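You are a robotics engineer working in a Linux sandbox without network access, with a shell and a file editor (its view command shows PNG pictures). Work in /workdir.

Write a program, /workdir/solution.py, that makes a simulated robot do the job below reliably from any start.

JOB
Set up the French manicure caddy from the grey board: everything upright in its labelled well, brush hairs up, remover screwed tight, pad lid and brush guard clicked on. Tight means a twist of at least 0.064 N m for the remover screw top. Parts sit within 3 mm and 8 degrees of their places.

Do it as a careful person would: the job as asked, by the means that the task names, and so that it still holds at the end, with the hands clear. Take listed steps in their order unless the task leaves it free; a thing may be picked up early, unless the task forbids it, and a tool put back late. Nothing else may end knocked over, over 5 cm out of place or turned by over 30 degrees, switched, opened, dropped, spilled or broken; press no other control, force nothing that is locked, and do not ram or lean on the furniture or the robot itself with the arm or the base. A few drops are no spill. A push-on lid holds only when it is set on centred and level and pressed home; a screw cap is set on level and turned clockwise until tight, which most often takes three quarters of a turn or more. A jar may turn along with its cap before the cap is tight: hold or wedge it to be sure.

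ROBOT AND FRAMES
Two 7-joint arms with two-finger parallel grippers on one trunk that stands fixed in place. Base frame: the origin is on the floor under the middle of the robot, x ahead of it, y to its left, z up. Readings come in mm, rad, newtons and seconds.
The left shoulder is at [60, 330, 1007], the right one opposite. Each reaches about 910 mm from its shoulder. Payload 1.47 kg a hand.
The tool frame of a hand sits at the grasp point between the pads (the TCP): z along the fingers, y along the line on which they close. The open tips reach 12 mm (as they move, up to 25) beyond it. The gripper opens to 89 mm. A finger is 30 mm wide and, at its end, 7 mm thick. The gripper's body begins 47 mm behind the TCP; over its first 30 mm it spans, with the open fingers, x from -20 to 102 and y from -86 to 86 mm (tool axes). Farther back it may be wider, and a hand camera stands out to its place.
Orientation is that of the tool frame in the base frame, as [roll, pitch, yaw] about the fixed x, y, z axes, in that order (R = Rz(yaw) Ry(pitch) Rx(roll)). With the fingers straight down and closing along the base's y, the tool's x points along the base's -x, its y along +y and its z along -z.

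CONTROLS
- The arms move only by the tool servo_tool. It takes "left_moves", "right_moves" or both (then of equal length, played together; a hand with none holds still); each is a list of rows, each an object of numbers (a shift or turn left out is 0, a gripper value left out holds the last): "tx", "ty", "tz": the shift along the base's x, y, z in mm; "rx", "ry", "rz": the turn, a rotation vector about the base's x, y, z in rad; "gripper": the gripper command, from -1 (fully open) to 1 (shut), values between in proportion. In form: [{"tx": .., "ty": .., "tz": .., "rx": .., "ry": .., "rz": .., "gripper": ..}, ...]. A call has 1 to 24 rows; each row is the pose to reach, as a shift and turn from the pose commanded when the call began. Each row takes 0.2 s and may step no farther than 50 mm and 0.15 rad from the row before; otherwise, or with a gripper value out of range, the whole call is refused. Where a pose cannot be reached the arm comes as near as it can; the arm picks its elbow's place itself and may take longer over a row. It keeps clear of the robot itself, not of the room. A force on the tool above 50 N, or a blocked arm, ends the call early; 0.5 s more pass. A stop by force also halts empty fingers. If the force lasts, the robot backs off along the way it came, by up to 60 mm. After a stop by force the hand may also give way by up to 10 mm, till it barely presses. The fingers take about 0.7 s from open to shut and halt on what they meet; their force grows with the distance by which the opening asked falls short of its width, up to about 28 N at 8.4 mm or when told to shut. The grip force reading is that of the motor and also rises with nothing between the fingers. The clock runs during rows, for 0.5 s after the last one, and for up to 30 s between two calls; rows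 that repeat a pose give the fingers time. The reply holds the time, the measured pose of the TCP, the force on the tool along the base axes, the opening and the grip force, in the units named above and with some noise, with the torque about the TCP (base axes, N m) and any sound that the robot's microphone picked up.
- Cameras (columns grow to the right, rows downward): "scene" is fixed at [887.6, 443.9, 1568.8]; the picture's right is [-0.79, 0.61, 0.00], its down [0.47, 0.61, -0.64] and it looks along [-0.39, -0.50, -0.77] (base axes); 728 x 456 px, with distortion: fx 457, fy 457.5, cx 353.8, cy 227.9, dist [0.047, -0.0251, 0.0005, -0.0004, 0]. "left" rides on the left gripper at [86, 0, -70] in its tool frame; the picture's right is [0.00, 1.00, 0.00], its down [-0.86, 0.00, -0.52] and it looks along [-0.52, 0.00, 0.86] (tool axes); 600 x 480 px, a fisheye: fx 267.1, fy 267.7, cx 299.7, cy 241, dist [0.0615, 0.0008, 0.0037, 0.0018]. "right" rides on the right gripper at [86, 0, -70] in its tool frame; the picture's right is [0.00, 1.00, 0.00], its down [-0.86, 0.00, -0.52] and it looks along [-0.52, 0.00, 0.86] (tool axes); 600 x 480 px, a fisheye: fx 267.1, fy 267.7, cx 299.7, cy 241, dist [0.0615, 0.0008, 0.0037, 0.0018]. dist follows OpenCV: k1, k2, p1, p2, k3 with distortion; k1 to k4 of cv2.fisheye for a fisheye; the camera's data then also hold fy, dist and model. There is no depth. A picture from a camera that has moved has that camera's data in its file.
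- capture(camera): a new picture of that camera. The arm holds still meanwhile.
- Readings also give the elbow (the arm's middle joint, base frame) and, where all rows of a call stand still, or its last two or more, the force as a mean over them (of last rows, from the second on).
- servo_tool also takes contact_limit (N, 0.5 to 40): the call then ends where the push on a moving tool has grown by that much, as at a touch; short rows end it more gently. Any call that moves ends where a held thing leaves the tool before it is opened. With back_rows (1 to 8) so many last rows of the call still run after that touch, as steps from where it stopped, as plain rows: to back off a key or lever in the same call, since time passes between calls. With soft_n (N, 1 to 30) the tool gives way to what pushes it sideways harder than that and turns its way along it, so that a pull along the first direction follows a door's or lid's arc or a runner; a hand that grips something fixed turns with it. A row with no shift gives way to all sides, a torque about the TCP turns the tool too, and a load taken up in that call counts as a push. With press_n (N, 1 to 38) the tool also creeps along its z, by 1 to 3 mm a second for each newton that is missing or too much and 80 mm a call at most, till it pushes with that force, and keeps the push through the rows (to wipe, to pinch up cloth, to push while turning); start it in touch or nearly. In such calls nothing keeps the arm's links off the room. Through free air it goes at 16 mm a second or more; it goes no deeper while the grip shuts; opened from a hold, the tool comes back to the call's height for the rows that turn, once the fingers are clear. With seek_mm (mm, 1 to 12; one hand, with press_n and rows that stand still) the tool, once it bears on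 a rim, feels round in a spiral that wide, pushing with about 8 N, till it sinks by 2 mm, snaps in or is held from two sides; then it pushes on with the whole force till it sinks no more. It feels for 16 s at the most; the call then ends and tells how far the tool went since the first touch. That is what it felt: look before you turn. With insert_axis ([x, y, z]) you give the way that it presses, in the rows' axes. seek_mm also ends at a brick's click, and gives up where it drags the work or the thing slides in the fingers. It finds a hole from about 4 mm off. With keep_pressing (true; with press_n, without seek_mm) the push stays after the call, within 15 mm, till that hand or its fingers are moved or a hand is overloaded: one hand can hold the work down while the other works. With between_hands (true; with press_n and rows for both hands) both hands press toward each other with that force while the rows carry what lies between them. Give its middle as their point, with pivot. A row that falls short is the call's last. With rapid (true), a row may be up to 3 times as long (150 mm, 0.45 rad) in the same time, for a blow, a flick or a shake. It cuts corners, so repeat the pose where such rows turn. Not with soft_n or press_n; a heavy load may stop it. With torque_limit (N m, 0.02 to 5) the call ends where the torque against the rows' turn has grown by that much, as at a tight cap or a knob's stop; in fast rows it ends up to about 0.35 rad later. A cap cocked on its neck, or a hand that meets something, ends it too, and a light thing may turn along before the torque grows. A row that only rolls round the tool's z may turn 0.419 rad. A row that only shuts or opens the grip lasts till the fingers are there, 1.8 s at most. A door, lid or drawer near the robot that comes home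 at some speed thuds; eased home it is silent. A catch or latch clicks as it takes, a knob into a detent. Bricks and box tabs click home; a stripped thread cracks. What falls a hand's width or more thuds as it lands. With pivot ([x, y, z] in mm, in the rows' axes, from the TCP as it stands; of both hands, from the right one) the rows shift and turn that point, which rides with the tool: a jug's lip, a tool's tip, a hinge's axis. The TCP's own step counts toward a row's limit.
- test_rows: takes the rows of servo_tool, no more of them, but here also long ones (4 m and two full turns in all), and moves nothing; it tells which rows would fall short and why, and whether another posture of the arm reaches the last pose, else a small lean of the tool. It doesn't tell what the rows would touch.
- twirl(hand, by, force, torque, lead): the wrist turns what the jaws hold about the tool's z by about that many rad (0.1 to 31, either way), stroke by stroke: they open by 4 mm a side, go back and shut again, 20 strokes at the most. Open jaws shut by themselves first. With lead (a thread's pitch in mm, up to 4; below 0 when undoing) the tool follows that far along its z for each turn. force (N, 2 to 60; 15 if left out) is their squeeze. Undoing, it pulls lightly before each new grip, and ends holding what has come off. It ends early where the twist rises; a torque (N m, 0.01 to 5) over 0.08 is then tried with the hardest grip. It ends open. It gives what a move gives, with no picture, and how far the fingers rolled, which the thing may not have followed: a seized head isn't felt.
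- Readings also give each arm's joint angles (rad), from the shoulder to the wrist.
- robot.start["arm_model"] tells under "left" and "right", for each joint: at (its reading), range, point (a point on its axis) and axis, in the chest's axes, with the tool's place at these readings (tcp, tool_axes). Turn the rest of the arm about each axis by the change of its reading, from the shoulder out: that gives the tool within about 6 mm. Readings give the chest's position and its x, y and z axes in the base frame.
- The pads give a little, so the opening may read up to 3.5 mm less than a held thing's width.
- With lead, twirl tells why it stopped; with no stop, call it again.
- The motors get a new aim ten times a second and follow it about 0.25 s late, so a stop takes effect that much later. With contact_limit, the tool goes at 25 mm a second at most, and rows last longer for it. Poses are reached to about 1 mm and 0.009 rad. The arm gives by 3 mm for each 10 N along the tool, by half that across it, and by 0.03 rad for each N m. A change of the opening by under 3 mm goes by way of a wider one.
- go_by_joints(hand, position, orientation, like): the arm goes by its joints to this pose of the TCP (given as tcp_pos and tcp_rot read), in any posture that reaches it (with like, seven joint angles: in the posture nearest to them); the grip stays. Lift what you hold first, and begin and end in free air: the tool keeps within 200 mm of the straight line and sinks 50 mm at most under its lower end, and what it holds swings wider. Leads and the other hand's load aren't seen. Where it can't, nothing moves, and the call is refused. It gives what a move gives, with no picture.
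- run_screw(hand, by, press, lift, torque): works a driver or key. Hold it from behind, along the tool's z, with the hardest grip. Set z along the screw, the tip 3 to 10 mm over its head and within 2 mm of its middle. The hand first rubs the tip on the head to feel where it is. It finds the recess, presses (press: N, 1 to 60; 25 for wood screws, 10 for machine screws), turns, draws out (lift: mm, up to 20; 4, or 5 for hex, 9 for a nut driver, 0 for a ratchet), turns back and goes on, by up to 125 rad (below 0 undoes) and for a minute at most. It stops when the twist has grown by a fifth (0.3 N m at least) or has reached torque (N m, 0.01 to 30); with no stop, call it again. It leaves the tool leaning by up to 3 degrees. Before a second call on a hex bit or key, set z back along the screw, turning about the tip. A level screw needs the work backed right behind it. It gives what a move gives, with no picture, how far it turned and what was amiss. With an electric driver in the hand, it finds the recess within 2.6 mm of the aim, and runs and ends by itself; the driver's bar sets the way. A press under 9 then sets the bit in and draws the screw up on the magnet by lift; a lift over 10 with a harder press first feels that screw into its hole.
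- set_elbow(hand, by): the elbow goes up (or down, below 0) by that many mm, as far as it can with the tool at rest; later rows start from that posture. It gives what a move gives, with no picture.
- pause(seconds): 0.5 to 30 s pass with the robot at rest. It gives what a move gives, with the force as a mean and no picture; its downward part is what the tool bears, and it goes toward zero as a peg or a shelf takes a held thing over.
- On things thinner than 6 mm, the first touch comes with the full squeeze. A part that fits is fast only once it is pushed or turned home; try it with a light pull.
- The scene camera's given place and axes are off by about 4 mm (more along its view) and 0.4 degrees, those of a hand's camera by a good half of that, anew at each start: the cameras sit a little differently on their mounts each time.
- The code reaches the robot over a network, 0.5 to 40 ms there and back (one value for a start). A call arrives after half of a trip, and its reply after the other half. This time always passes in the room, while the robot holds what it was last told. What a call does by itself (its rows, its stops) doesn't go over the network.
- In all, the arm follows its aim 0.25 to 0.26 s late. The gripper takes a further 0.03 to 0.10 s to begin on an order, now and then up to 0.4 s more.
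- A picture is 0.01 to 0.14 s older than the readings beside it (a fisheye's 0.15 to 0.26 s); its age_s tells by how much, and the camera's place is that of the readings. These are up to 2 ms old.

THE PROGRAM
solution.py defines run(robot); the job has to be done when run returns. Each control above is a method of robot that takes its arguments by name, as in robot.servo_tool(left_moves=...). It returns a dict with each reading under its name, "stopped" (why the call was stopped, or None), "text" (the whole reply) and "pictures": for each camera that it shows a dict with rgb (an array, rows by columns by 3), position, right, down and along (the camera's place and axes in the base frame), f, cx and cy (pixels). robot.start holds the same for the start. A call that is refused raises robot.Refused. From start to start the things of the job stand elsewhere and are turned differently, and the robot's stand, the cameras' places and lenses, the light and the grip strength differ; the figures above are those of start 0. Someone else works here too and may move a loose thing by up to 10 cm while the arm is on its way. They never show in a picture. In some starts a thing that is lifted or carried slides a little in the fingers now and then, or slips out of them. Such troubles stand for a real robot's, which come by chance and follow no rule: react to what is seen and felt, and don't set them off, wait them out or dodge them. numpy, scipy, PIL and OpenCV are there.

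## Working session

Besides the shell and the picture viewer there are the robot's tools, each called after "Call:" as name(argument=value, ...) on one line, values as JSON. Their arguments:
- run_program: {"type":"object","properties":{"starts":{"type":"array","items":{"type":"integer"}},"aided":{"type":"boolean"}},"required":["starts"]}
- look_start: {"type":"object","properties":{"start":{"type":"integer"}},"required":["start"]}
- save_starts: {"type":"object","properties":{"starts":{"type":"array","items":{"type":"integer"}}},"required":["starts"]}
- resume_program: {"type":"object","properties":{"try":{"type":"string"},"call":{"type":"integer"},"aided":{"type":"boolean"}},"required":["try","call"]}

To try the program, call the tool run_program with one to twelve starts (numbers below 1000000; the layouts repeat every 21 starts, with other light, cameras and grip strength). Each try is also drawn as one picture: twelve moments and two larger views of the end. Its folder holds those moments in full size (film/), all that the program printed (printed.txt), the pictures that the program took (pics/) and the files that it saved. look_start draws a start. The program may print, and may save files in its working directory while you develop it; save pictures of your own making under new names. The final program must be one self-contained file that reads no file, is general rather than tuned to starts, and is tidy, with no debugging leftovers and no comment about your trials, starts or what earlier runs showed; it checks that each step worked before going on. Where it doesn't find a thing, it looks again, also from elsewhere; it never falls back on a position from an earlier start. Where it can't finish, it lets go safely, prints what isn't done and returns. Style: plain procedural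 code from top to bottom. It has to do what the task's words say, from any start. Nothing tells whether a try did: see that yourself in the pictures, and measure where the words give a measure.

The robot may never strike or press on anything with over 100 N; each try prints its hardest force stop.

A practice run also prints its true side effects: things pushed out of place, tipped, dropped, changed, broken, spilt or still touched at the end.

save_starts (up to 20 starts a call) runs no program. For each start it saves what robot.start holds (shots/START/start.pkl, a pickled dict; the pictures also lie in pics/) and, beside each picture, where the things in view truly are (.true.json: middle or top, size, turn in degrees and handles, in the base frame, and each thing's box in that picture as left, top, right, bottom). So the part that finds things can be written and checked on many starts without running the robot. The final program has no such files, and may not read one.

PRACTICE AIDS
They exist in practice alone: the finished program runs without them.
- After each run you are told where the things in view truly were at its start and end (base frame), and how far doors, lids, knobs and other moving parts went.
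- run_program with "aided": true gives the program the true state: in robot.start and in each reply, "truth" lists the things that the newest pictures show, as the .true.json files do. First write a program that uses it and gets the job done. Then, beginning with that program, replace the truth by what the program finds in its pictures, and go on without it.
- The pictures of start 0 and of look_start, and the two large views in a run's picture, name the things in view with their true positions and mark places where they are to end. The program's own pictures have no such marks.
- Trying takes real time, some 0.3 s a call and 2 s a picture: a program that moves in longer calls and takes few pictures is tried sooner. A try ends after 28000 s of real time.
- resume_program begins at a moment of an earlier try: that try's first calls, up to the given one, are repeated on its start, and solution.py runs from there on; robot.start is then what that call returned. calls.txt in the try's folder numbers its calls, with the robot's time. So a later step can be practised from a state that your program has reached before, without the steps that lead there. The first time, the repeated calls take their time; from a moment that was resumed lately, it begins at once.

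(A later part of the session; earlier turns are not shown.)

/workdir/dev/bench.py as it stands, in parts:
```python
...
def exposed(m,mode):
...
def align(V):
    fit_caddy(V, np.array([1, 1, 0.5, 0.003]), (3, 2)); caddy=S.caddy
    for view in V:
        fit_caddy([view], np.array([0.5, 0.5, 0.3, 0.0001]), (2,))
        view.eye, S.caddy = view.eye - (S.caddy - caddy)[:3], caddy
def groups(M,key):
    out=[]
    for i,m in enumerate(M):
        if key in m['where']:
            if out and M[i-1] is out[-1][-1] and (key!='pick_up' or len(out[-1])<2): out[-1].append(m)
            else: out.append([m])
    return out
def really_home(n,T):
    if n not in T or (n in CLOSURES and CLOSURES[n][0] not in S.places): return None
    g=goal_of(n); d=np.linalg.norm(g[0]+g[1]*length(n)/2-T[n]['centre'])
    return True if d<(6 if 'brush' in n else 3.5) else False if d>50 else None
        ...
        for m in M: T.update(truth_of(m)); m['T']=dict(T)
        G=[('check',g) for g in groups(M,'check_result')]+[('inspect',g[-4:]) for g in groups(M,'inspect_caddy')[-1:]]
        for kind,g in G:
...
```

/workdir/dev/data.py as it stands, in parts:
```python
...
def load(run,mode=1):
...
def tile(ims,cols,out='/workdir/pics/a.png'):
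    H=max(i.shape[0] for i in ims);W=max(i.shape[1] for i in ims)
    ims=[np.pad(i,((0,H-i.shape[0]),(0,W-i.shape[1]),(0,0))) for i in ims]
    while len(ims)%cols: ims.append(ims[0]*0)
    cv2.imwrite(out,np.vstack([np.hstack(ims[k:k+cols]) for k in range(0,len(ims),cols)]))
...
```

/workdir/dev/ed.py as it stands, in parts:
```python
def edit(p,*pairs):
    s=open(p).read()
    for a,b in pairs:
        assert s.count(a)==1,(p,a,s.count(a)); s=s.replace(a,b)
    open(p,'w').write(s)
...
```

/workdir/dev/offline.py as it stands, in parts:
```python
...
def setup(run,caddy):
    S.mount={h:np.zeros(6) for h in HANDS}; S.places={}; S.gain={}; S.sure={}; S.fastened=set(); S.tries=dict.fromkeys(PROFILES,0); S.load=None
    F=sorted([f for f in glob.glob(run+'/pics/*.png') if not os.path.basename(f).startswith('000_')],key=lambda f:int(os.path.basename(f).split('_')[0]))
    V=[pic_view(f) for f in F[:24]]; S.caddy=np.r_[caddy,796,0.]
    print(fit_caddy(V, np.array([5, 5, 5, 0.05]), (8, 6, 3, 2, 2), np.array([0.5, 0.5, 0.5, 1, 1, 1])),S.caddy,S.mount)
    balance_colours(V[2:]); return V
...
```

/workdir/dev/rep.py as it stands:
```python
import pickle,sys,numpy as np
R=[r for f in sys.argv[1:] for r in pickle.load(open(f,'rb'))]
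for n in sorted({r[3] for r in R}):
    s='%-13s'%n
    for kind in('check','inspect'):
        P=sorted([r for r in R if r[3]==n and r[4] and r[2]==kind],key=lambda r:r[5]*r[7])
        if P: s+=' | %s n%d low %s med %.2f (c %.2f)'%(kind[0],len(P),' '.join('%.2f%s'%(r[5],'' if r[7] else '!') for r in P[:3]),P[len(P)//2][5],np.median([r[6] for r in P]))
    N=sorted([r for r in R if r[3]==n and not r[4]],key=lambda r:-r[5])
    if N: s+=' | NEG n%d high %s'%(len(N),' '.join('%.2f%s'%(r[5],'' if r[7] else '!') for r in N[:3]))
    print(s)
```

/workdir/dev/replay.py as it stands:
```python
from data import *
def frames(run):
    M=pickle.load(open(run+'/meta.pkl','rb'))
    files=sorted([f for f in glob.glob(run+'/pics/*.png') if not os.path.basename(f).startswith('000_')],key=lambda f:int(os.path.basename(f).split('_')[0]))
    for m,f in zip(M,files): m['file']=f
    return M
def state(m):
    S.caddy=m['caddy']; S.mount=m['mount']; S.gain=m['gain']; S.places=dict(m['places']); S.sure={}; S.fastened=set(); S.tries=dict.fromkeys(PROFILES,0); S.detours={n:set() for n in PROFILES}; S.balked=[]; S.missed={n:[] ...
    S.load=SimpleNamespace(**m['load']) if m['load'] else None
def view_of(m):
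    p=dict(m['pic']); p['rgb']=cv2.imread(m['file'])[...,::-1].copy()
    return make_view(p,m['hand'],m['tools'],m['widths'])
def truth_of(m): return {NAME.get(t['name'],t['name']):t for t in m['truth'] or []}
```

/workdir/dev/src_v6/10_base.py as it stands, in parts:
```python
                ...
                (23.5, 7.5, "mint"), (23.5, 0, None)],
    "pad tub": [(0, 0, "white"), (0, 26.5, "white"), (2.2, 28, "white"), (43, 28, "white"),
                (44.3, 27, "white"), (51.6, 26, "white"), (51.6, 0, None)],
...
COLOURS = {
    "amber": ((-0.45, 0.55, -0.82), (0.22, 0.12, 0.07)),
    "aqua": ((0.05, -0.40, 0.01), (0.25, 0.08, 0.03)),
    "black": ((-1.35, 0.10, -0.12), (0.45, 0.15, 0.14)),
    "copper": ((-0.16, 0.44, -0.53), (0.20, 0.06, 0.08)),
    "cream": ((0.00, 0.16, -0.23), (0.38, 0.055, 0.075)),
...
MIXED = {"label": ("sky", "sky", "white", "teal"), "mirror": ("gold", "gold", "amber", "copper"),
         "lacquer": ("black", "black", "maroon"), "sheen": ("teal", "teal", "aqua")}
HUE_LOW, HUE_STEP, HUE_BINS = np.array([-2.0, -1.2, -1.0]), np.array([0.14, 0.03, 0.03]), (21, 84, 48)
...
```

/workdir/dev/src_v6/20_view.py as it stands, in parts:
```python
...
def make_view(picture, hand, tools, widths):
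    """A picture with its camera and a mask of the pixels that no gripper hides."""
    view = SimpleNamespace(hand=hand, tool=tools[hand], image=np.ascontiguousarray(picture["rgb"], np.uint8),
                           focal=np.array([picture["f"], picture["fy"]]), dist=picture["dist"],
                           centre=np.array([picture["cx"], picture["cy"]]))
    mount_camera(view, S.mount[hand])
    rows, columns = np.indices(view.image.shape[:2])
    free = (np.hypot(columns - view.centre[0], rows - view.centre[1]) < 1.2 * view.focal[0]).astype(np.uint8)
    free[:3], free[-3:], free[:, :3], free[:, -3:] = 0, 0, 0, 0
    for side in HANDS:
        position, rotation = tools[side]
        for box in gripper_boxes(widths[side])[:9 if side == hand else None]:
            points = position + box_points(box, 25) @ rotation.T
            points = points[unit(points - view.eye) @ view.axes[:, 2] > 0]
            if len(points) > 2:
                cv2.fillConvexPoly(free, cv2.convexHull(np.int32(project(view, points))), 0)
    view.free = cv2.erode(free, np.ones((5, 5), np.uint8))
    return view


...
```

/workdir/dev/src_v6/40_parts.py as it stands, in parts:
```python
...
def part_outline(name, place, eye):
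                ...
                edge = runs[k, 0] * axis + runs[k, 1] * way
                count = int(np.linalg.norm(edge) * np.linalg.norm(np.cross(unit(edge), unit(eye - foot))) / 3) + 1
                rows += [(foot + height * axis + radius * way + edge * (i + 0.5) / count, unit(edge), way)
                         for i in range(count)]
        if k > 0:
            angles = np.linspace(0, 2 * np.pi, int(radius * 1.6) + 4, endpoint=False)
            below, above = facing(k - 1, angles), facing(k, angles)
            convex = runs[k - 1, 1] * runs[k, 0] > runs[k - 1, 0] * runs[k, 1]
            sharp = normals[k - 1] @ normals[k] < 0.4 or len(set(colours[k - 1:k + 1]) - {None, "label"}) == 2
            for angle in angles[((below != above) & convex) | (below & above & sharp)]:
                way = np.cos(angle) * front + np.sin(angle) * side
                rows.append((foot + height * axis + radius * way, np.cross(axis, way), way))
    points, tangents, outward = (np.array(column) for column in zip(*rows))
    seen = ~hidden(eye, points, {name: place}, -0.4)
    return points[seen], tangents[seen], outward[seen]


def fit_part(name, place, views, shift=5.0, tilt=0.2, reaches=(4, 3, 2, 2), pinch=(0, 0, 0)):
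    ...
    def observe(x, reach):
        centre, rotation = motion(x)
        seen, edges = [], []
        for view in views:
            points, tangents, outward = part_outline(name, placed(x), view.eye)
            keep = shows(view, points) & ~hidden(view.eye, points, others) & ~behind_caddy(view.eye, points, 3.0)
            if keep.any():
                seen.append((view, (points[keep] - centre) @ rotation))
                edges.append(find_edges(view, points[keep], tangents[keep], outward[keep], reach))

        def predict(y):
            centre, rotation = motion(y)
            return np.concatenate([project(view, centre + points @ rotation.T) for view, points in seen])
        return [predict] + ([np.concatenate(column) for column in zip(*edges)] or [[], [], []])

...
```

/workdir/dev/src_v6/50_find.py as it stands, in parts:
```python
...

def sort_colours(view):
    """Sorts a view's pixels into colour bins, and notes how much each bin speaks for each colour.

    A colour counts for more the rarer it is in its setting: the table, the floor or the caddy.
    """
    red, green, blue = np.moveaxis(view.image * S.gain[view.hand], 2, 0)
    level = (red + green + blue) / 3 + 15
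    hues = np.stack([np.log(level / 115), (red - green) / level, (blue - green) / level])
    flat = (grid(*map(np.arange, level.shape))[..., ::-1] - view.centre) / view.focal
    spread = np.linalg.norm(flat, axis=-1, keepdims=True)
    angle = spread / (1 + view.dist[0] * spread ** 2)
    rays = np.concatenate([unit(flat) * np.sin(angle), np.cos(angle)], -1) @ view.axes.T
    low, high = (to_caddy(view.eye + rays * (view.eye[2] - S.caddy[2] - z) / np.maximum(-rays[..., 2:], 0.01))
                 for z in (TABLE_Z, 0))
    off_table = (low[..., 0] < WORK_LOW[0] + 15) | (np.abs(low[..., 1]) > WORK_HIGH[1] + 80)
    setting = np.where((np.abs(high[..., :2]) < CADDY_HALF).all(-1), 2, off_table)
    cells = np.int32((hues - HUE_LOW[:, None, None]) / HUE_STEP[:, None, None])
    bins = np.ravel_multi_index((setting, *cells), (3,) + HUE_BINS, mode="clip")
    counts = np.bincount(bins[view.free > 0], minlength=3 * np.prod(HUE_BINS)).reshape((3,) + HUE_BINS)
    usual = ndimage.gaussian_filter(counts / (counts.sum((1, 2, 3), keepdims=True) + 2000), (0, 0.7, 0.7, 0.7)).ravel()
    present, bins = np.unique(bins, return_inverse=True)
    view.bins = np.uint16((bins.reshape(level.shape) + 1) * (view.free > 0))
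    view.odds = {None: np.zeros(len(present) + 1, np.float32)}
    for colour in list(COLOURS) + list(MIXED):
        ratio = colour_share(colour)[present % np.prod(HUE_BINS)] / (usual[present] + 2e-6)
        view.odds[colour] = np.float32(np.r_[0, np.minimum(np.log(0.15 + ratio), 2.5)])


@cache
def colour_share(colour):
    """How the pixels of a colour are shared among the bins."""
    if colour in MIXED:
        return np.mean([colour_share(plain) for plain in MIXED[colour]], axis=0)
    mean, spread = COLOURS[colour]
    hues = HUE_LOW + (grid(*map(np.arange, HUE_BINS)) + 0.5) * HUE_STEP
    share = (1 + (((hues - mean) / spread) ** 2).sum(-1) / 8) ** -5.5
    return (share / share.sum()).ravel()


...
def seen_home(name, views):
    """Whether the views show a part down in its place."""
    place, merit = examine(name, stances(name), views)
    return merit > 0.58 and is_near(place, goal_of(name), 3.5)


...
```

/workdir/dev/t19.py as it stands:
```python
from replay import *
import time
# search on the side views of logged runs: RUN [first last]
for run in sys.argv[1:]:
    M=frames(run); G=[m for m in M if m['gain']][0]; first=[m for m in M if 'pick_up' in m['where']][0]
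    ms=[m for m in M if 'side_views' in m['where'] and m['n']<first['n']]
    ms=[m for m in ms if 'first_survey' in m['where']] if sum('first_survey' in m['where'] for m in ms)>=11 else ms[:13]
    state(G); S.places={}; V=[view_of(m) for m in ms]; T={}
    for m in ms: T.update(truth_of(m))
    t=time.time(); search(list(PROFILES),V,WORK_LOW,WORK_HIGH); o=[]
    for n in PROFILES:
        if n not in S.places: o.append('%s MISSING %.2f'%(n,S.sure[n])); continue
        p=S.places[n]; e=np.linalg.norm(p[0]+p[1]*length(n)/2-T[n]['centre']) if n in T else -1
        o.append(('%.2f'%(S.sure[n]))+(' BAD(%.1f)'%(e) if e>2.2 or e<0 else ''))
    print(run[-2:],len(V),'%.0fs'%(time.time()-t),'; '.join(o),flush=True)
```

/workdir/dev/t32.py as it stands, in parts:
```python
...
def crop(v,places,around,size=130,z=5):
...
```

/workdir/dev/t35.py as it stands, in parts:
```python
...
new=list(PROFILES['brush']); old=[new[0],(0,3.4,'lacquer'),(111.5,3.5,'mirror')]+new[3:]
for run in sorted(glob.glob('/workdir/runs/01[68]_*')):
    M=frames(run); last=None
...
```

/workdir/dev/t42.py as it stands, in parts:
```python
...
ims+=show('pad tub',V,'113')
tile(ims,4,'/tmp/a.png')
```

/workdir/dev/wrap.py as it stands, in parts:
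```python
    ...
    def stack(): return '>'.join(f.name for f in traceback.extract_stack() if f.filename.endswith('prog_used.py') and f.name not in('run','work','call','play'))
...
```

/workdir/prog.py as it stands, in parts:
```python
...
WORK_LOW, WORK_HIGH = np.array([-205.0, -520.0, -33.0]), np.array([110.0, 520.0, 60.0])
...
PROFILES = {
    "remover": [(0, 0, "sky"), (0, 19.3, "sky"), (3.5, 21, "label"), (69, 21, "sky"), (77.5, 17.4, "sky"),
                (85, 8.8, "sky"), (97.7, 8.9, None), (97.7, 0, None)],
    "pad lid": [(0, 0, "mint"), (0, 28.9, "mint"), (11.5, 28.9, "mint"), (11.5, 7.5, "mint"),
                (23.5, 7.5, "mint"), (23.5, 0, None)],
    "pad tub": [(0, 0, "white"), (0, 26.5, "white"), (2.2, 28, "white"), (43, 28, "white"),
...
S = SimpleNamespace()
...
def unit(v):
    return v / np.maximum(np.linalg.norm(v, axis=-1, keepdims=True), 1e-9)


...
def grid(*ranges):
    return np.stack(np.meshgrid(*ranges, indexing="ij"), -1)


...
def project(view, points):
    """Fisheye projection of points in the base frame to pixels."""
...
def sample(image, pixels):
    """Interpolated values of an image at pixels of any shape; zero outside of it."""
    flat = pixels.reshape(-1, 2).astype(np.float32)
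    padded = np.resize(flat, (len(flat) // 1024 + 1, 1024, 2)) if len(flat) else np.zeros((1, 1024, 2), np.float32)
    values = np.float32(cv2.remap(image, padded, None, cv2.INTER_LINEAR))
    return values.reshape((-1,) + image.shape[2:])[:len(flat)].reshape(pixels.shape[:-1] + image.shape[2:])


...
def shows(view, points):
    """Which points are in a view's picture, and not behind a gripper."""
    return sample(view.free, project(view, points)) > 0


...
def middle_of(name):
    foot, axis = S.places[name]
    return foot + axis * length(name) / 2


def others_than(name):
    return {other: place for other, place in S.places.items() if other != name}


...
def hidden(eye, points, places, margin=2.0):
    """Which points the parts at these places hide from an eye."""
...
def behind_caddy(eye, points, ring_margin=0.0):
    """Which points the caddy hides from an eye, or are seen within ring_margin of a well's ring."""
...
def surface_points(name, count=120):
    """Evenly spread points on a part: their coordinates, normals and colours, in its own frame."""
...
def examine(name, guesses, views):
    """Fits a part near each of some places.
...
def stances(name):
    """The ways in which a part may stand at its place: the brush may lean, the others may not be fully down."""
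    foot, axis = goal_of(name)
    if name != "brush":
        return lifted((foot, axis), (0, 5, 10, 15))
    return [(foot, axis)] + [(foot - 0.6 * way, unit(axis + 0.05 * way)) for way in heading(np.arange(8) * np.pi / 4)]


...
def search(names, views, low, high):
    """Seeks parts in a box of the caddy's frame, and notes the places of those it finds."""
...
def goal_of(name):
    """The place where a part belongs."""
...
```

```bash
cd /workdir; cat > dev/t43.py <<'E'
from bench import *
import matplotlib; matplotlib.use('Agg'); import matplotlib.pyplot as plt
H={}
for run in sorted(glob.glob('/workdir/runs/01[68]_*')):
    M=frames(run); T={}
    for m in M: T.update(truth_of(m)); m['T']=dict(T)
    for g in groups(M,'check_result'):
        i=[k for k,m in enumerate(M) if m is g[0]][0]; n=[m['load']['name'] for m in M[:i] if m['load']][-1]
        if n not in('pad tub','remover'): continue
        state(g[0]); V=[exposed(m,0) for m in g]
        if not really_home(n,g[-1]['T']): continue
        align(V); S.places[n]=goal_of(n); foot=goal_of(n)[0]
        P,N,C=surface_points(n,400)
        for v in V:
            W=foot+P; ok=((N*unit(v.eye-W)).sum(1)>.35)&shows(v,W)&~behind_caddy(v.eye,W)&~hidden(v.eye,W,others_than(n))
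            r,gg,b=(sample(v.image,project(v,W[ok]))*S.gain[v.hand]).T; l=(r+gg+b)/3+15
            H.setdefault(n,[]).append(np.c_[np.log(l/115),(r-gg)/l,(b-gg)/l,P[ok,2]])
fig,ax=plt.subplots(2,3,figsize=(16,10))
for k,n in enumerate(H):
    h=np.vstack(H[n]); ax[k,0].scatter(h[:,1],h[:,0],c=h[:,3],s=2); ax[k,1].scatter(h[:,1],h[:,2],c=h[:,3],s=2); ax[k,2].scatter(h[:,1],h[:,3],c=h[:,0],s=2); ax[k,0].set_title(n)
    for a in ax[k]: a.grid()
plt.tight_layout(); plt.savefig('/tmp/a.png',dpi=90)
E
OMP_NUM_THREADS=1 python3 dev/t43.py; python3 -c "
import pickle
R=[r for f in ('/tmp/b0a.pkl','/tmp/b0b.pkl') for r in pickle.load(open(f,'rb'))]
for r in R:
    if (r[4] and r[5]<.66) or (not r[4] and r[5]>.22): print(r)"
```

```text
('64', 299, 'check', 'pad tub', True, np.float64(0.5098803858841213), np.float64(-0.2675200828955796), np.True_, 2)
('69', 285, 'check', 'brush', False, np.float64(0.49550401571283165), np.float64(-0.046759424110144034), np.True_, 2)
('71', 279, 'check', 'pad tub', True, np.float64(0.6523185053149265), np.float64(0.029104440776215174), np.True_, 2)
('71', 313, 'check', 'remover', True, np.float64(0.6088412778108592), np.float64(-0.05370960767832808), np.True_, 2)
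('72', 333, 'check', 'pad tub', True, np.float64(0.6505377482433029), np.float64(0.054677033313071985), np.True_, 2)
('75', 240, 'check', 'remover', True, np.float64(0.5916680260256861), np.float64(0.013842853772233887), np.True_, 2)
('78', 239, 'check', 'remover', True, np.float64(0.585517145349197), np.float64(-0.09084229636522637), np.True_, 2)
('80', 248, 'check', 'remover', True, np.float64(0.5202012942672232), np.float64(-0.01670055426644025), np.True_, 2)
('80', 332, 'check', 'pad tub', True, np.float64(0.6263137315151337), np.float64(0.045102938171162066), np.True_, 2)
('66', 1037, 'check', 'remover', True, np.float64(0.5166906092262805), np.float64(-0.04270571268662106), np.True_, 2)
('66', 1037, 'check', 'dip cup', False, np.float64(0.2529401235735194), np.float64(-0.1049667549077109), np.False_, 2)Traceback (most recent call last):
  File "/workdir/dev/t43.py", line 2, in <module>
    import matplotlib; matplotlib.use('Agg'); import matplotlib.pyplot as plt
    ^^^^^^^^^^^^^^^^^
ModuleNotFoundError: No module named 'matplotlib'
```

```bash
cd /workdir; python3 - <<'E'
s=open('dev/t43.py').read()
s=s.replace("import matplotlib; matplotlib.use('Agg'); import matplotlib.pyplot as plt\n","")
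s=s[:s.index('fig,ax')]+'''
from scipy.cluster.vq import kmeans2
for n in H:
    h=np.vstack(H[n]); print(n,len(h))
    for lo,hi in ((16,25),(25,35),(35,44),(44,51.5),(51.5,60)) if n=='pad tub' else ((16,30),(30,45),(45,60),(60,69),(69,85),(85,99)):
        q=h[(h[:,3]>=lo)&(h[:,3]<hi),:3]; print('  z',lo,hi,len(q),np.median(q,0),q.std(0))
    q=h[:,:3]/[.25,.04,.04]; c,l=kmeans2(q,5,seed=1,minit='++')
    for k in range(5): print('   ',round(np.mean(l==k),2),h[l==k,:3].mean(0),h[l==k,:3].std(0),h[l==k,3].mean().round())
'''
open('dev/t43.py','w').write(s)
E
OMP_NUM_THREADS=1 python3 dev/t43.py
cat > dev/t44.py <<'E'
from bench import *
ims=[]
for run,N,n in (('016_start69',285,'brush'),('018_start80',248,'remover'),('017_start66',1037,'remover'),('016_start64',299,'pad tub')):
    M=frames('/workdir/runs/'+run); g=[m for m in M if m['n'] in(N,N+1)]; state(g[0]); V=[exposed(m,0) for m in g]; align(V)
    S.places[n]=goal_of(n); pl,m=examine(n,stances(n),V); ims+=[crop(v,n,pl,400) for v in V]
tile(ims,4,'/tmp/a.png')
E
OMP_NUM_THREADS=1 python3 dev/t44.py
```

```text
remover 2533
  z 16 30 277 [-0.38 -0.15 -0.06] [0.3  0.13 0.04]
  z 30 45 373 [-0.08 -0.11 -0.05] [0.22 0.12 0.03]
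  z 45 60 381 [-0.06 -0.17 -0.03] [0.29 0.24 0.03]
  z 60 69 259 [ 0.01 -0.17 -0.03] [0.23 0.15 0.02]
  z 69 85 917 [ 0.17 -0.17 -0.02] [0.18 0.06 0.02]
  z 85 99 312 [-0.07 -0.14 -0.05] [0.27 0.11 0.02]
    0.58 [ 0.12 -0.15 -0.02] [0.15 0.04 0.02] 68.0
    0.15 [-0.09  0.08 -0.08] [0.27 0.06 0.03] 53.0
    0.02 [-0.7  -0.79 -0.01] [0.11 0.12 0.02] 57.0
    0.21 [-0.28 -0.18 -0.05] [0.21 0.04 0.02] 53.0
    0.04 [-0.6  -0.34 -0.07] [0.29 0.08 0.04] 59.0
pad tub 2633
  z 16 25 226 [-0.45  0.17 -0.15] [0.23 0.09 0.06]
  z 25 35 305 [-0.13  0.13 -0.11] [0.22 0.08 0.04]
  z 35 44 380 [ 0.03  0.12 -0.09] [0.13 0.05 0.02]
  z 44 51.5 376 [ 0.06  0.09 -0.09] [0.18 0.03 0.03]
  z 51.5 60 1346 [ 0.4   0.03 -0.04] [0.13 0.02 0.01]
    0.18 [ 0.12  0.07 -0.07] [0.13 0.02 0.02] 46.0
    0.05 [-0.57  0.22 -0.18] [0.21 0.05 0.05] 22.0
    0.46 [ 0.42  0.03 -0.04] [0.09 0.01 0.01] 52.0
    0.24 [-0.06  0.14 -0.1 ] [0.15 0.03 0.02] 37.0
    0.06 [-0.39  0.02 -0.13] [0.23 0.05 0.06] 31.0
```

View /tmp/a.png

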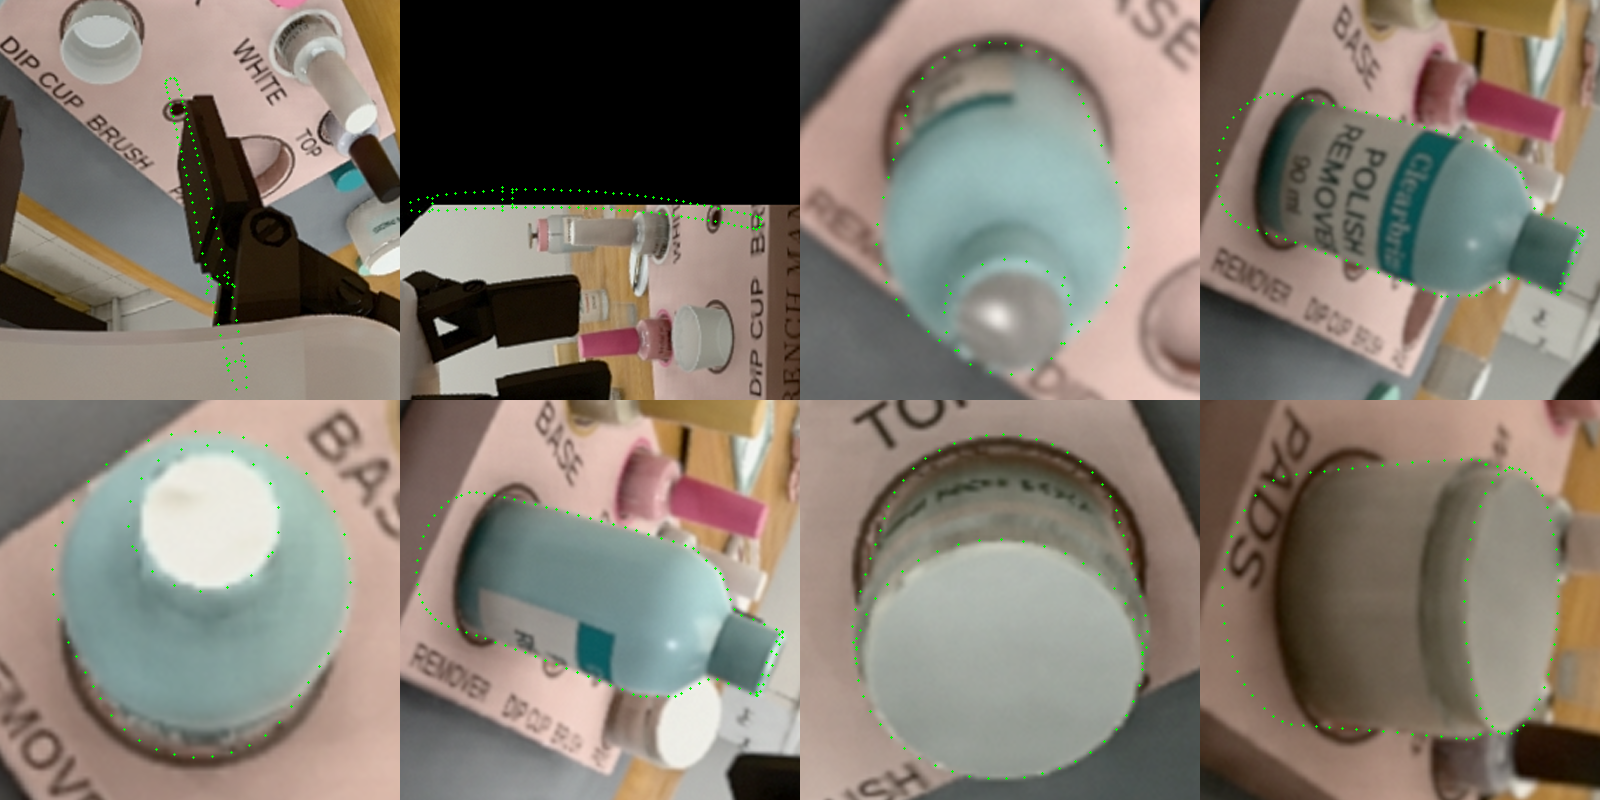

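```bash
cd /workdir; python3 - <<'E'
import sys; sys.path.insert(0,'/workdir/dev')
from ed import *
edit('src/50_find.py',
('''def sort_colours(view):
''','''def hue_bins(colours):
    """The bins of brightness, redness and blueness into which balanced colours fall."""
    red, green, blue = np.moveaxis(colours, -1, 0)
    level = (red + green + blue) / 3 + 15
    hues = np.stack([np.log(level / 115), (red - green) / level, (blue - green) / level], -1)
    return np.ravel_multi_index(np.moveaxis(np.int32((hues - HUE_LOW) / HUE_STEP), -1, 0), HUE_BINS, mode="clip")


def sort_colours(view):
'''),
('''    red, green, blue = np.moveaxis(view.image * S.gain[view.hand], 2, 0)
    level = (red + green + blue) / 3 + 15
    hues = np.stack([np.log(level / 115), (red - green) / level, (blue - green) / level])
    flat = (grid(*map(np.arange, level.shape))[..., ::-1] - view.centre) / view.focal
''','''    gain, size = S.gain[view.hand], np.prod(HUE_BINS)
    flat = (grid(*map(np.arange, view.free.shape))[..., ::-1] - view.centre) / view.focal
'''),
('''    cells = np.int32((hues - HUE_LOW[:, None, None]) / HUE_STEP[:, None, None])
    bins = np.ravel_multi_index((setting, *cells), (3,) + HUE_BINS, mode="clip")
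    counts = np.bincount(bins[view.free > 0], minlength=3 * np.prod(HUE_BINS)).reshape((3,) + HUE_BINS)
''','''    bins = setting * size + hue_bins(view.image * gain)
    counts = np.bincount(bins[view.free > 0], minlength=3 * size).reshape((3,) + HUE_BINS)
'''),
('bins.reshape(level.shape)','bins.reshape(view.free.shape)'),
('colour_share(colour)[present % np.prod(HUE_BINS)]','colour_share(colour, tuple(gain))[present % size]'),
('''def colour_share(colour):
    """How the pixels of a colour are shared among the bins."""
    if colour in MIXED:
        return np.mean([colour_share(plain) for plain in MIXED[colour]], axis=0)
    mean, spread = COLOURS[colour]
    hues = HUE_LOW + (grid(*map(np.arange, HUE_BINS)) + 0.5) * HUE_STEP
    share = (1 + (((hues - mean) / spread) ** 2).sum(-1) / 8) ** -5.5
    return (share / share.sum()).ravel()
''','''def colour_share(colour, gain):
    """How the pixels of a colour are shared among the bins, in a camera that clips what is too bright for it."""
    if colour in MIXED:
        return np.mean([colour_share(plain, gain) for plain in MIXED[colour]], axis=0)
    mean, spread = COLOURS[colour]
    hues = HUE_LOW + grid(*[np.arange(step / 2, n, step) for n, step in zip(HUE_BINS, (0.25, 1, 1))]) * HUE_STEP
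    share = (1 + (((hues - mean) / spread) ** 2).sum(-1) / 8) ** -5.5
    tint, white = hues[..., [1, 0, 2]] * [1, 0, 1], 254 * np.array(gain)
    colours = 115 * np.exp(hues[..., :1]) * (1 + tint - tint.mean(-1, keepdims=True)) - 15
    bins, over = hue_bins(np.minimum(colours, white)), (colours > white).any(-1)
    kept, clipped = (np.bincount(bins[chosen], share[chosen], np.prod(HUE_BINS)) for chosen in (~over, over))
    return (kept + ndimage.gaussian_filter(clipped.reshape(HUE_BINS), 0.7).ravel()) / share.sum()
'''),
('merit > 0.58 and is_near','merit > 0.45 and is_near'))
edit('src/20_view.py',
('''    """A picture with its camera and a mask of the pixels that no gripper hides."""''',
 '''    """A picture with its camera, and masks of the pixels that no gripper hides and that are washed out."""'''),
('''    view.free = cv2.erode(free, np.ones((5, 5), np.uint8))
''','''    view.free = cv2.erode(free, np.ones((5, 5), np.uint8))
    view.blank = cv2.erode(np.uint8(view.image.min(2) > 244), np.ones((3, 3), np.uint8))
'''))
edit('src/40_parts.py',
('''            keep = shows(view, points) & ~hidden(view.eye, points, others) & ~behind_caddy(view.eye, points, 3.0)
''','''            keep = shows(view, points) & ~hidden(view.eye, points, others) & ~behind_caddy(view.eye, points, 3.0)
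            keep &= sample(view.blank, project(view, points)) == 0
'''))
edit('src/10_base.py',
('''    "pad tub": [(0, 0, "white"), (0, 26.5, "white"), (2.2, 28, "white"), (43, 28, "white"),''',
 '''    "pad tub": [(0, 0, "white"), (0, 26.5, "white"), (2.2, 28, "wall"), (43, 28, "white"),'''),
('''    "copper":''','''    "blush": ((-0.12, 0.13, -0.11), (0.28, 0.05, 0.035)),
    "copper":'''),
('''"sheen": ("teal", "teal", "aqua")}''','''"sheen": ("teal", "teal", "aqua"),
         "wall": ("white", "white", "blush")}'''))
edit('src/40_parts.py',('{None, "label"}','{None, "label", "wall"}'))
E
cat > dev/b.sh <<'E'
cd /workdir; python3 dev/build.py
for m in "$@"; do
(OMP_NUM_THREADS=1 python3 dev/bench.py /tmp/b${m}a.pkl $m runs/016_* runs/017_start6[35] 2>&1 | tail -5) & (OMP_NUM_THREADS=1 python3 dev/bench.py /tmp/b${m}b.pkl $m runs/018_* runs/017_start6[67] 2>&1 | tail -5); wait; echo mode $m; python3 dev/rep.py /tmp/b${m}a.pkl /tmp/b${m}b.pkl
done
E
sed -i 's/^exec(open(.\/workdir\/dev\/build.py.).read())/exec(open("\/workdir\/dev\/build.py").read())/' dev/data.py; cat dev/build.py; bash dev/b.sh 0 1 2; OMP_NUM_THREADS=1 python3 dev/t42.py | grep merit
```

```text
import glob
open('/workdir/prog.py','w').write(''.join(open(f).read() for f in sorted(glob.glob('/workdir/src/*.py'))))
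mode 0
base coat     | c n20 low 0.79 0.84 0.84 med 0.90 (c 0.73) | i n20 low 0.83 0.87 0.87 med 0.92 (c 0.76) | NEG n5 high -0.07 -0.16 -0.16!
brush         | c n20 low 0.73 0.73 0.75 med 0.86 (c 0.24) | i n3 low 0.83 0.90 0.97 med 0.90 (c 0.51) | NEG n56 high 0.50 0.20 0.17
brush guard   | c n17 low 0.81 0.87 0.88 med 0.91 (c 0.52) | i n17 low 0.75 0.84 0.85 med 0.89 (c 0.45) | NEG n3 high 0.04 -0.02 -0.05
dip cup       | c n18 low 0.80 0.82 0.85 med 0.98 (c 1.69) | i n18 low 0.80 0.81 0.82 med 0.93 (c 1.81) | NEG n44 high 0.25! 0.18! 0.16!
pad lid       | c n20 low 0.79 0.80 0.81 med 0.88 (c 0.24) | i n20 low 0.70 0.78 0.79 med 0.85 (c 0.17) | NEG n19 high 0.17! 0.16 0.15
pad tub       | c n19 low 0.62 0.77 0.79 med 0.83 (c 0.50) | NEG n20 high -0.09 -0.09 -0.10
pink polish   | c n20 low 0.85 0.85 0.86 med 0.91 (c 0.74) | i n20 low 0.90 0.90 0.90 med 0.96 (c 0.88) | NEG n17 high 0.16 -0.05! -0.07
remover       | c n20 low 0.52 0.52 0.59 med 0.82 (c 0.32) | NEG n21 high 0.12 0.11! 0.09
screw top     | c n20 low 0.71 0.76 0.77 med 0.86 (c 0.28) | i n20 low 0.67 0.78 0.79 med 0.87 (c 0.18)
top coat      | c n20 low 0.70 0.80 0.81 med 0.90 (c 0.60) | i n20 low 0.77 0.80 0.82 med 0.89 (c 0.48) | NEG n15 high -0.04! -0.09 -0.10
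white polish  | c n20 low 0.75 0.87 0.88 med 0.95 (c 0.79) | i n20 low 0.82 0.86 0.86 med 0.92 (c 0.65) | NEG n23 high 0.06 0.04 -0.01
mode 1
base coat     | c n20 low 0.80 0.83 0.84 med 0.89 (c 0.68) | i n20 low 0.81 0.82 0.83 med 0.90 (c 0.63) | NEG n5 high -0.06! -0.08! -0.13
brush         | c n20 low 0.69 0.71 0.72 med 0.85 (c 0.24) | i n3 low 0.77 0.89 0.95 med 0.89 (c 0.51) | NEG n56 high 0.50 0.40 0.26
brush guard   | c n17 low 0.71 0.79 0.82 med 0.88 (c 0.42) | i n17 low 0.75 0.81 0.82 med 0.88 (c 0.42) | NEG n3 high 0.06 0.03 -0.01
dip cup       | c n18 low 0.68 0.75 0.77 med 0.92 (c 1.16) | i n18 low 0.72 0.84 0.89 med 0.96 (c 1.18) | NEG n44 high 0.48 0.41 0.34!
pad lid       | c n20 low 0.72 0.74 0.77 med 0.88 (c 0.24) | i n20 low 0.73 0.78 0.79 med 0.83 (c 0.15) | NEG n19 high 0.24! 0.23 0.18
pad tub       | c n19 low 0.59 0.75 0.77 med 0.87 (c 0.45) | NEG n20 high 0.48! 0.39! 0.09!
pink polish   | c n20 low 0.81 0.83 0.84 med 0.91 (c 0.76) | i n20 low 0.88 0.88 0.90 med 0.95 (c 0.86) | NEG n17 high 0.16 0.03! 0.02!
remover       | c n20 low 0.55 0.58 0.61 med 0.81 (c 0.30) | NEG n21 high 0.15 0.11 0.11
screw top     | c n20 low 0.71 0.78 0.79 med 0.86 (c 0.28) | i n20 low 0.66 0.79 0.79 med 0.87 (c 0.20)
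top coat      | c n20 low 0.66 0.78 0.79 med 0.87 (c 0.55) | i n20 low 0.70 0.71 0.72 med 0.80 (c 0.32) | NEG n15 high -0.01! -0.04 -0.07
white polish  | c n20 low 0.62 0.74 0.75 med 0.87 (c 0.58) | i n20 low 0.75 0.80 0.80 med 0.86 (c 0.44) | NEG n23 high 0.26! 0.24 0.20
mode 2
base coat     | c n20 low 0.82 0.83 0.84 med 0.90 (c 0.74) | i n20 low 0.80 0.80 0.83 med 0.88 (c 0.67) | NEG n5 high -0.02! -0.02! -0.03
brush         | c n20 low 0.69 0.72 0.72 med 0.84 (c 0.29) | i n3 low 0.76 0.84 0.94 med 0.84 (c 0.45) | NEG n56 high 0.47 0.44 0.39
brush guard   | c n17 low 0.64 0.72 0.73 med 0.83 (c 0.28) | i n17 low 0.70 0.77 0.77 med 0.83 (c 0.30) | NEG n3 high 0.05 0.03 0.02
dip cup       | c n18 low 0.68 0.68 0.68 med 0.89 (c 0.50) | i n18 low 0.72 0.78 0.81 med 0.95 (c 0.62) | NEG n44 high 0.55! 0.54! 0.53
pad lid       | c n20 low 0.70 0.71 0.75 med 0.83 (c 0.21) | i n20 low 0.70 0.73 0.76 med 0.80 (c 0.12) | NEG n19 high 0.31! 0.29 0.27
pad tub       | c n19 low 0.61 0.77 0.80 med 0.90 (c 0.50) | NEG n20 high 0.47! 0.40! 0.16
pink polish   | c n20 low 0.78 0.83 0.83 med 0.89 (c 0.86) | i n20 low 0.86 0.88 0.89 med 0.94 (c 0.89) | NEG n17 high 0.26 0.17 0.14
remover       | c n20 low 0.47 0.51 0.52 med 0.79 (c 0.31) | NEG n21 high 0.21 0.18! 0.16!
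screw top     | c n20 low 0.69 0.78 0.79 med 0.87 (c 0.28) | i n20 low 0.66 0.75 0.79 med 0.86 (c 0.22)
top coat      | c n20 low 0.61 0.75 0.77 med 0.84 (c 0.43) | i n20 low 0.65 0.66 0.67 med 0.76 (c 0.19) | NEG n15 high 0.07! 0.06! -0.03
white polish  | c n20 low 0.83! 0.47! 0.63 med 0.80 (c 0.45) | i n20 low 0.62 0.63 0.66 med 0.75 (c 0.32) | NEG n23 high 0.42 0.37! 0.33
115 pad tub merit 0.59 off [-0.21  0.41 -0.52] [-0.01 -0.    1.  ] support 0.60 [('0.49', '0.22'), ('0.55', '-0.37')]
113 pad tub merit 0.84 off [ 0.57  0.02 -0.45] [-0.   -0.01  1.  ] support 0.69 [('0.68', '0.37'), ('0.55', '0.59')]
113 white polish merit 0.82 off [ 1.04  0.56 -0.9 ] [-0.01 -0.02  1.  ] support 0.65 [('0.77', '0.93'), ('0.39', '-0.06'), ('0.67', '0.70'), ('0.37', '0.08')]
113 pad tub merit 0.83 off [ 0.1   0.23 -0.63] [ 0.01 -0.01  1.  ] support 0.67 [('0.70', '0.59'), ('0.48', '0.41'), ('0.65', '0.18'), ('0.59', '0.31')]
```

```bash
cd /workdir; cat > dev/t45.py <<'E'
from offline import *
import time
for run,c in (('024_start113',[497,100]),):
    run='/workdir/runs/'+run; V=setup(run,c); sides=V[7:13]+V[18:24]
    t=time.time(); search(list(PROFILES),sides,WORK_LOW,WORK_HIGH); print(time.time()-t)
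    for n in PROFILES: print(n,'%.2f'%S.sure[n],*( (middle_of(n),S.places[n][1]) if n in S.places else ()))
    pickle.dump((S.caddy,S.places),open('/tmp/s113.pkl','wb'))
E
sed -e 's/from replay import \*/from bench import */; s/for run in sys.argv\[1:\]:/mode=int(sys.argv[1])\nfor run in sys.argv[2:]:/; s/V=\[view_of(m) for m in ms\]/V=[exposed(dict(m,gain=G["gain"]),mode) for m in ms]/' dev/t19.py > dev/t46.py
(OMP_NUM_THREADS=1 python3 dev/t45.py; OMP_NUM_THREADS=1 python3 dev/t46.py 2 runs/016_* )> /tmp/o1 2>&1 & OMP_NUM_THREADS=1 python3 dev/t46.py 2 runs/018_* > /tmp/o2 2>&1; wait; cat /tmp/o1 /tmp/o2
```

```text
Traceback (most recent call last):
  File "/workdir/dev/t45.py", line 1, in <module>
    from offline import *
  File "/workdir/dev/offline.py", line 2, in <module>
    from data import *
  File "/workdir/dev/data.py", line 4, in <module>
    np.set_printoptions(suppress=True,precision=2,linewidth=170)
    ^^
NameError: name 'np' is not defined
60 10 17s 0.73; 0.80; 0.78; 0.76; 0.68; 0.78; 0.76; 0.75; 0.83; 0.87; 0.81
61 12 17s 0.70; 0.82; 0.80; 0.75; 0.69; 0.74; 0.72; 0.67; 0.78; 0.84; 0.82
62 12 15s 0.80; 0.83; 0.79; 0.74; 0.67; 0.74; 0.65; 0.69; 0.83; 0.86; 0.76
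64 10 11s 0.75; 0.79; 0.70; 0.80; 0.66; 0.71; 0.68; 0.63; 0.84; 0.83; 0.71
69 12 16s 0.74; 0.86; 0.79; 0.67; 0.71; 0.77; 0.77; 0.71; 0.78; 0.83; 0.83
70 12 12s 0.74; 0.80; 0.75; 0.65; 0.62; 0.68; 0.71; 0.72; 0.80; 0.74; 0.76
71 11 19s 0.78; 0.82; 0.81; 0.73; 0.62; 0.66; 0.66; 0.69; 0.84; 0.83; 0.83
72 10 11s 0.69; 0.84; 0.77; 0.78; 0.70; 0.78; 0.72; 0.71; 0.74; 0.77; 0.84
74 12 16s 0.77; 0.81; 0.78; 0.72; 0.66; 0.76; 0.67; 0.69; 0.84; 0.84; 0.86
75 12 17s 0.78; 0.77; 0.78; 0.63; 0.55; 0.68; 0.62; 0.69; 0.83; 0.77; 0.78
76 12 18s 0.75; 0.85; 0.80; 0.74; 0.66; 0.72; 0.64; 0.70; 0.87; 0.75; 0.82
77 12 17s 0.71; 0.76; 0.70; 0.75; 0.39; 0.75; 0.75; 0.68; 0.86; 0.76; 0.84
78 12 15s 0.70; 0.76; 0.71; 0.74; 0.67; 0.75; 0.73; 0.68; 0.73; 0.80; 0.72
79 10 13s 0.71; 0.85; 0.81; 0.74; 0.75; 0.73; 0.77; 0.70; 0.74; 0.75; 0.76
80 12 20s 0.69; 0.71; 0.69; 0.68; 0.51; 0.67; 0.68; 0.63; 0.84; 0.65; 0.79
81 10 17s 0.79; 0.84; 0.78; 0.75; 0.67; 0.73; 0.71; 0.66; 0.92; 0.83; 0.82
```

```bash
cd /workdir; cat > dev/build.py <<'E'
import glob,os
_t='/workdir/prog.tmp%d'%os.getpid()
with open(_t,'w') as _f: _f.write(''.join(open(f).read() for f in sorted(glob.glob('/workdir/src/*.py'))))
os.replace(_t,'/workdir/prog.py')
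E
(OMP_NUM_THREADS=1 python3 dev/t45.py; OMP_NUM_THREADS=1 python3 dev/t46.py 0 runs/016_* )> /tmp/o1 2>&1 & OMP_NUM_THREADS=1 python3 dev/t46.py 0 runs/018_* > /tmp/o2 2>&1; wait; cat /tmp/o1 /tmp/o2; cat dev/t26.py
```

```text
0.7909362745674937 [497.07  99.87 796.33  -0.  ] {'left': array([-1.3 , -0.34,  0.13, -0.03, -3.01,  1.43]), 'right': array([ 1.12, -0.39, -1.6 ,  0.84, -0.57,  2.88])}
14.842952966690063
remover 0.80 [ 542.37 -301.27  781.51] [ 0.03 -1.   -0.01]
pad lid 0.83 [ 366.17 -155.85  777.82] [0.02 0.01 1.  ]
pad tub 0.79 [ 410.   -241.14  789.4 ] [ 0.01 -0.13  0.99]
pink polish 0.77 [547.27 378.25 800.18] [-0.   -0.01  1.  ]
top coat 0.64 [389.26 416.73 800.63] [-0. -0.  1.]
base coat 0.75 [532.35 466.32 794.54] [ 0. -0.  1.]
white polish 0.73 [331.12 295.11 800.45] [ 0.   -0.01  1.  ]
brush 0.67 [369.68 295.27 780.89] [ 0.   -1.   -0.01]
screw top 0.88 [318.33 229.   771.59] [-0.26 -0.02  0.96]
dip cup 0.85 [381.8  -84.83 778.84] [ 0.04 -0.01  1.  ]
brush guard 0.82 [423.05 284.29 788.59] [-0.   -0.01  1.  ]
60 10 16s 0.75; 0.78; 0.79; 0.77; 0.70; 0.78; 0.78; 0.74; 0.82; 0.88; 0.78
61 12 16s 0.71; 0.82; 0.82; 0.74; 0.68; 0.72; 0.77; 0.67; 0.76; 0.86; 0.80
62 12 16s 0.80; 0.81; 0.79; 0.76; 0.67; 0.74; 0.71; 0.69; 0.83; 0.89; 0.72
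64 10 14s 0.78; 0.82; 0.75; 0.78; 0.67; 0.75; 0.78; 0.62; 0.86; 0.89; 0.69
69 12 17s 0.79; 0.84; 0.78; 0.69; 0.71; 0.77; 0.82; 0.69; 0.76; 0.88; 0.74
70 12 14s 0.76; 0.83; 0.79; 0.67; 0.66; 0.71; 0.74; 0.71; 0.80; 0.74; 0.71
71 11 20s 0.76; 0.80; 0.75; 0.73; 0.65; 0.72; 0.78; 0.68; 0.85; 0.85; 0.76
72 10 17s 0.74; 0.82; 0.79; 0.78; 0.70; 0.77; 0.75; 0.69; 0.74; 0.82; 0.80
74 12 15s 0.77; 0.82; 0.79; 0.74; 0.64; 0.75; 0.72; 0.69; 0.82; 0.86; 0.84
75 12 14s 0.82; 0.82; 0.79; 0.72; 0.58; 0.71; 0.76; 0.64; 0.79; 0.81; 0.75
76 12 17s 0.77; 0.81; 0.79; 0.73; 0.63; 0.73; 0.72; 0.68; 0.85; 0.81; 0.77
77 12 20s 0.73; 0.77; 0.75; 0.75; 0.41; 0.72; 0.77; 0.65; 0.85; 0.83; 0.76
78 12 15s 0.71; 0.75; 0.75; 0.76; 0.65; 0.76; 0.76; 0.67; 0.72; 0.85; 0.68
79 10 15s 0.71; 0.83; 0.81; 0.74; 0.75; 0.72; 0.82; 0.69; 0.74; 0.79; 0.75
80 12 20s 0.71; 0.74; 0.78; 0.69; 0.47; 0.68; 0.78; 0.60; 0.84; 0.65; 0.75
81 10 17s 0.79; 0.84; 0.77; 0.76; 0.67; 0.73; 0.74; 0.65; 0.88; 0.87; 0.78
from replay import *
import time
offline_arm()
# planner on a logged state: RUN name call
run,name,n=sys.argv[1:4]
m=[m for m in frames('runs/'+run) if m['n']>=int(n)][0]; state(m); S.load=None
S.fastened={k for k in CLOSURES if k in S.places and CLOSURES[k][0] in S.places and is_near(S.places[k],goal_of(k))}
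print({k:to_caddy(middle_of(k)).round().tolist() for k in S.places},S.places[name],S.caddy)
H=height_map((name,))
for purpose in('home','lie'):
    ok=[]
    for way in ways_to_hold(name,purpose):
        g=grip_poses(way,S.places[name],H,HANDS,70)
        if any(g.values()): ok.append('p%.0f h%.0f w%d c%.1f'%(np.degrees(np.arctan2(way.hold[1][0],-way.hold[1][2])),(UP*finger_reach(way.girth)-way.hold[0])@way.hold[1],way.width,way.basic+min(v[0][0] for v in g.values() if v)))
    print(purpose,len(ok),ok[:10])
for k in range(4):
    t=time.time(); p=best_plan(name,25)
    if not p: print('NONE'); break
    print('%s %s c%.1f p%.0f w%d s%d'%(p.purpose,p.hand[0],p.cost,np.degrees(np.arctan2(p.hold[1][0],-p.hold[1][2])),p.width,p.sink),to_caddy(p.goal[0]).round(),'%.0fs'%(time.time()-t))
    S.places[name]=p.goal; S.detours[name].add(p.purpose)
    if p.purpose=='home': break
if len(sys.argv)>4:
  print(S.places[name]); H=height_map((name,)); G=height_map((name,CLOSURES[name][0])) if name in CLOSURES else H; top=table_top(H)
  for way in ways_to_hold(name,'home'):
    a=grip_poses(way,S.places[name],H,HANDS,70); b=grip_poses(way,goal_of(name),G,HANDS,50)
    if any(a.values()):
        pl=plans_with(way,[goal_of(name)],H,G)
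        print('p%.0f w%d s%d'%(np.degrees(np.arctan2(way.hold[1][0],-way.hold[1][2])),way.width,way.sink),{h:len(v) for h,v in a.items()},{h:len(v) for h,v in b.items()},[(p.hand[0],round(p.cost,1),round(strain(p.hand,route_of(p),top),1)) for p in pl[:6]])
```

```bash
cd /workdir; python3 dev/build.py && python3 dev/lint.py prog.py; cp -r src dev/src_v7; printf "import sys; sys.path.insert(0,'/workdir/dev')\nfrom wrap import run\n" > solution.py
```

```text
S attrs used once: []
no docstring: ['run']
```

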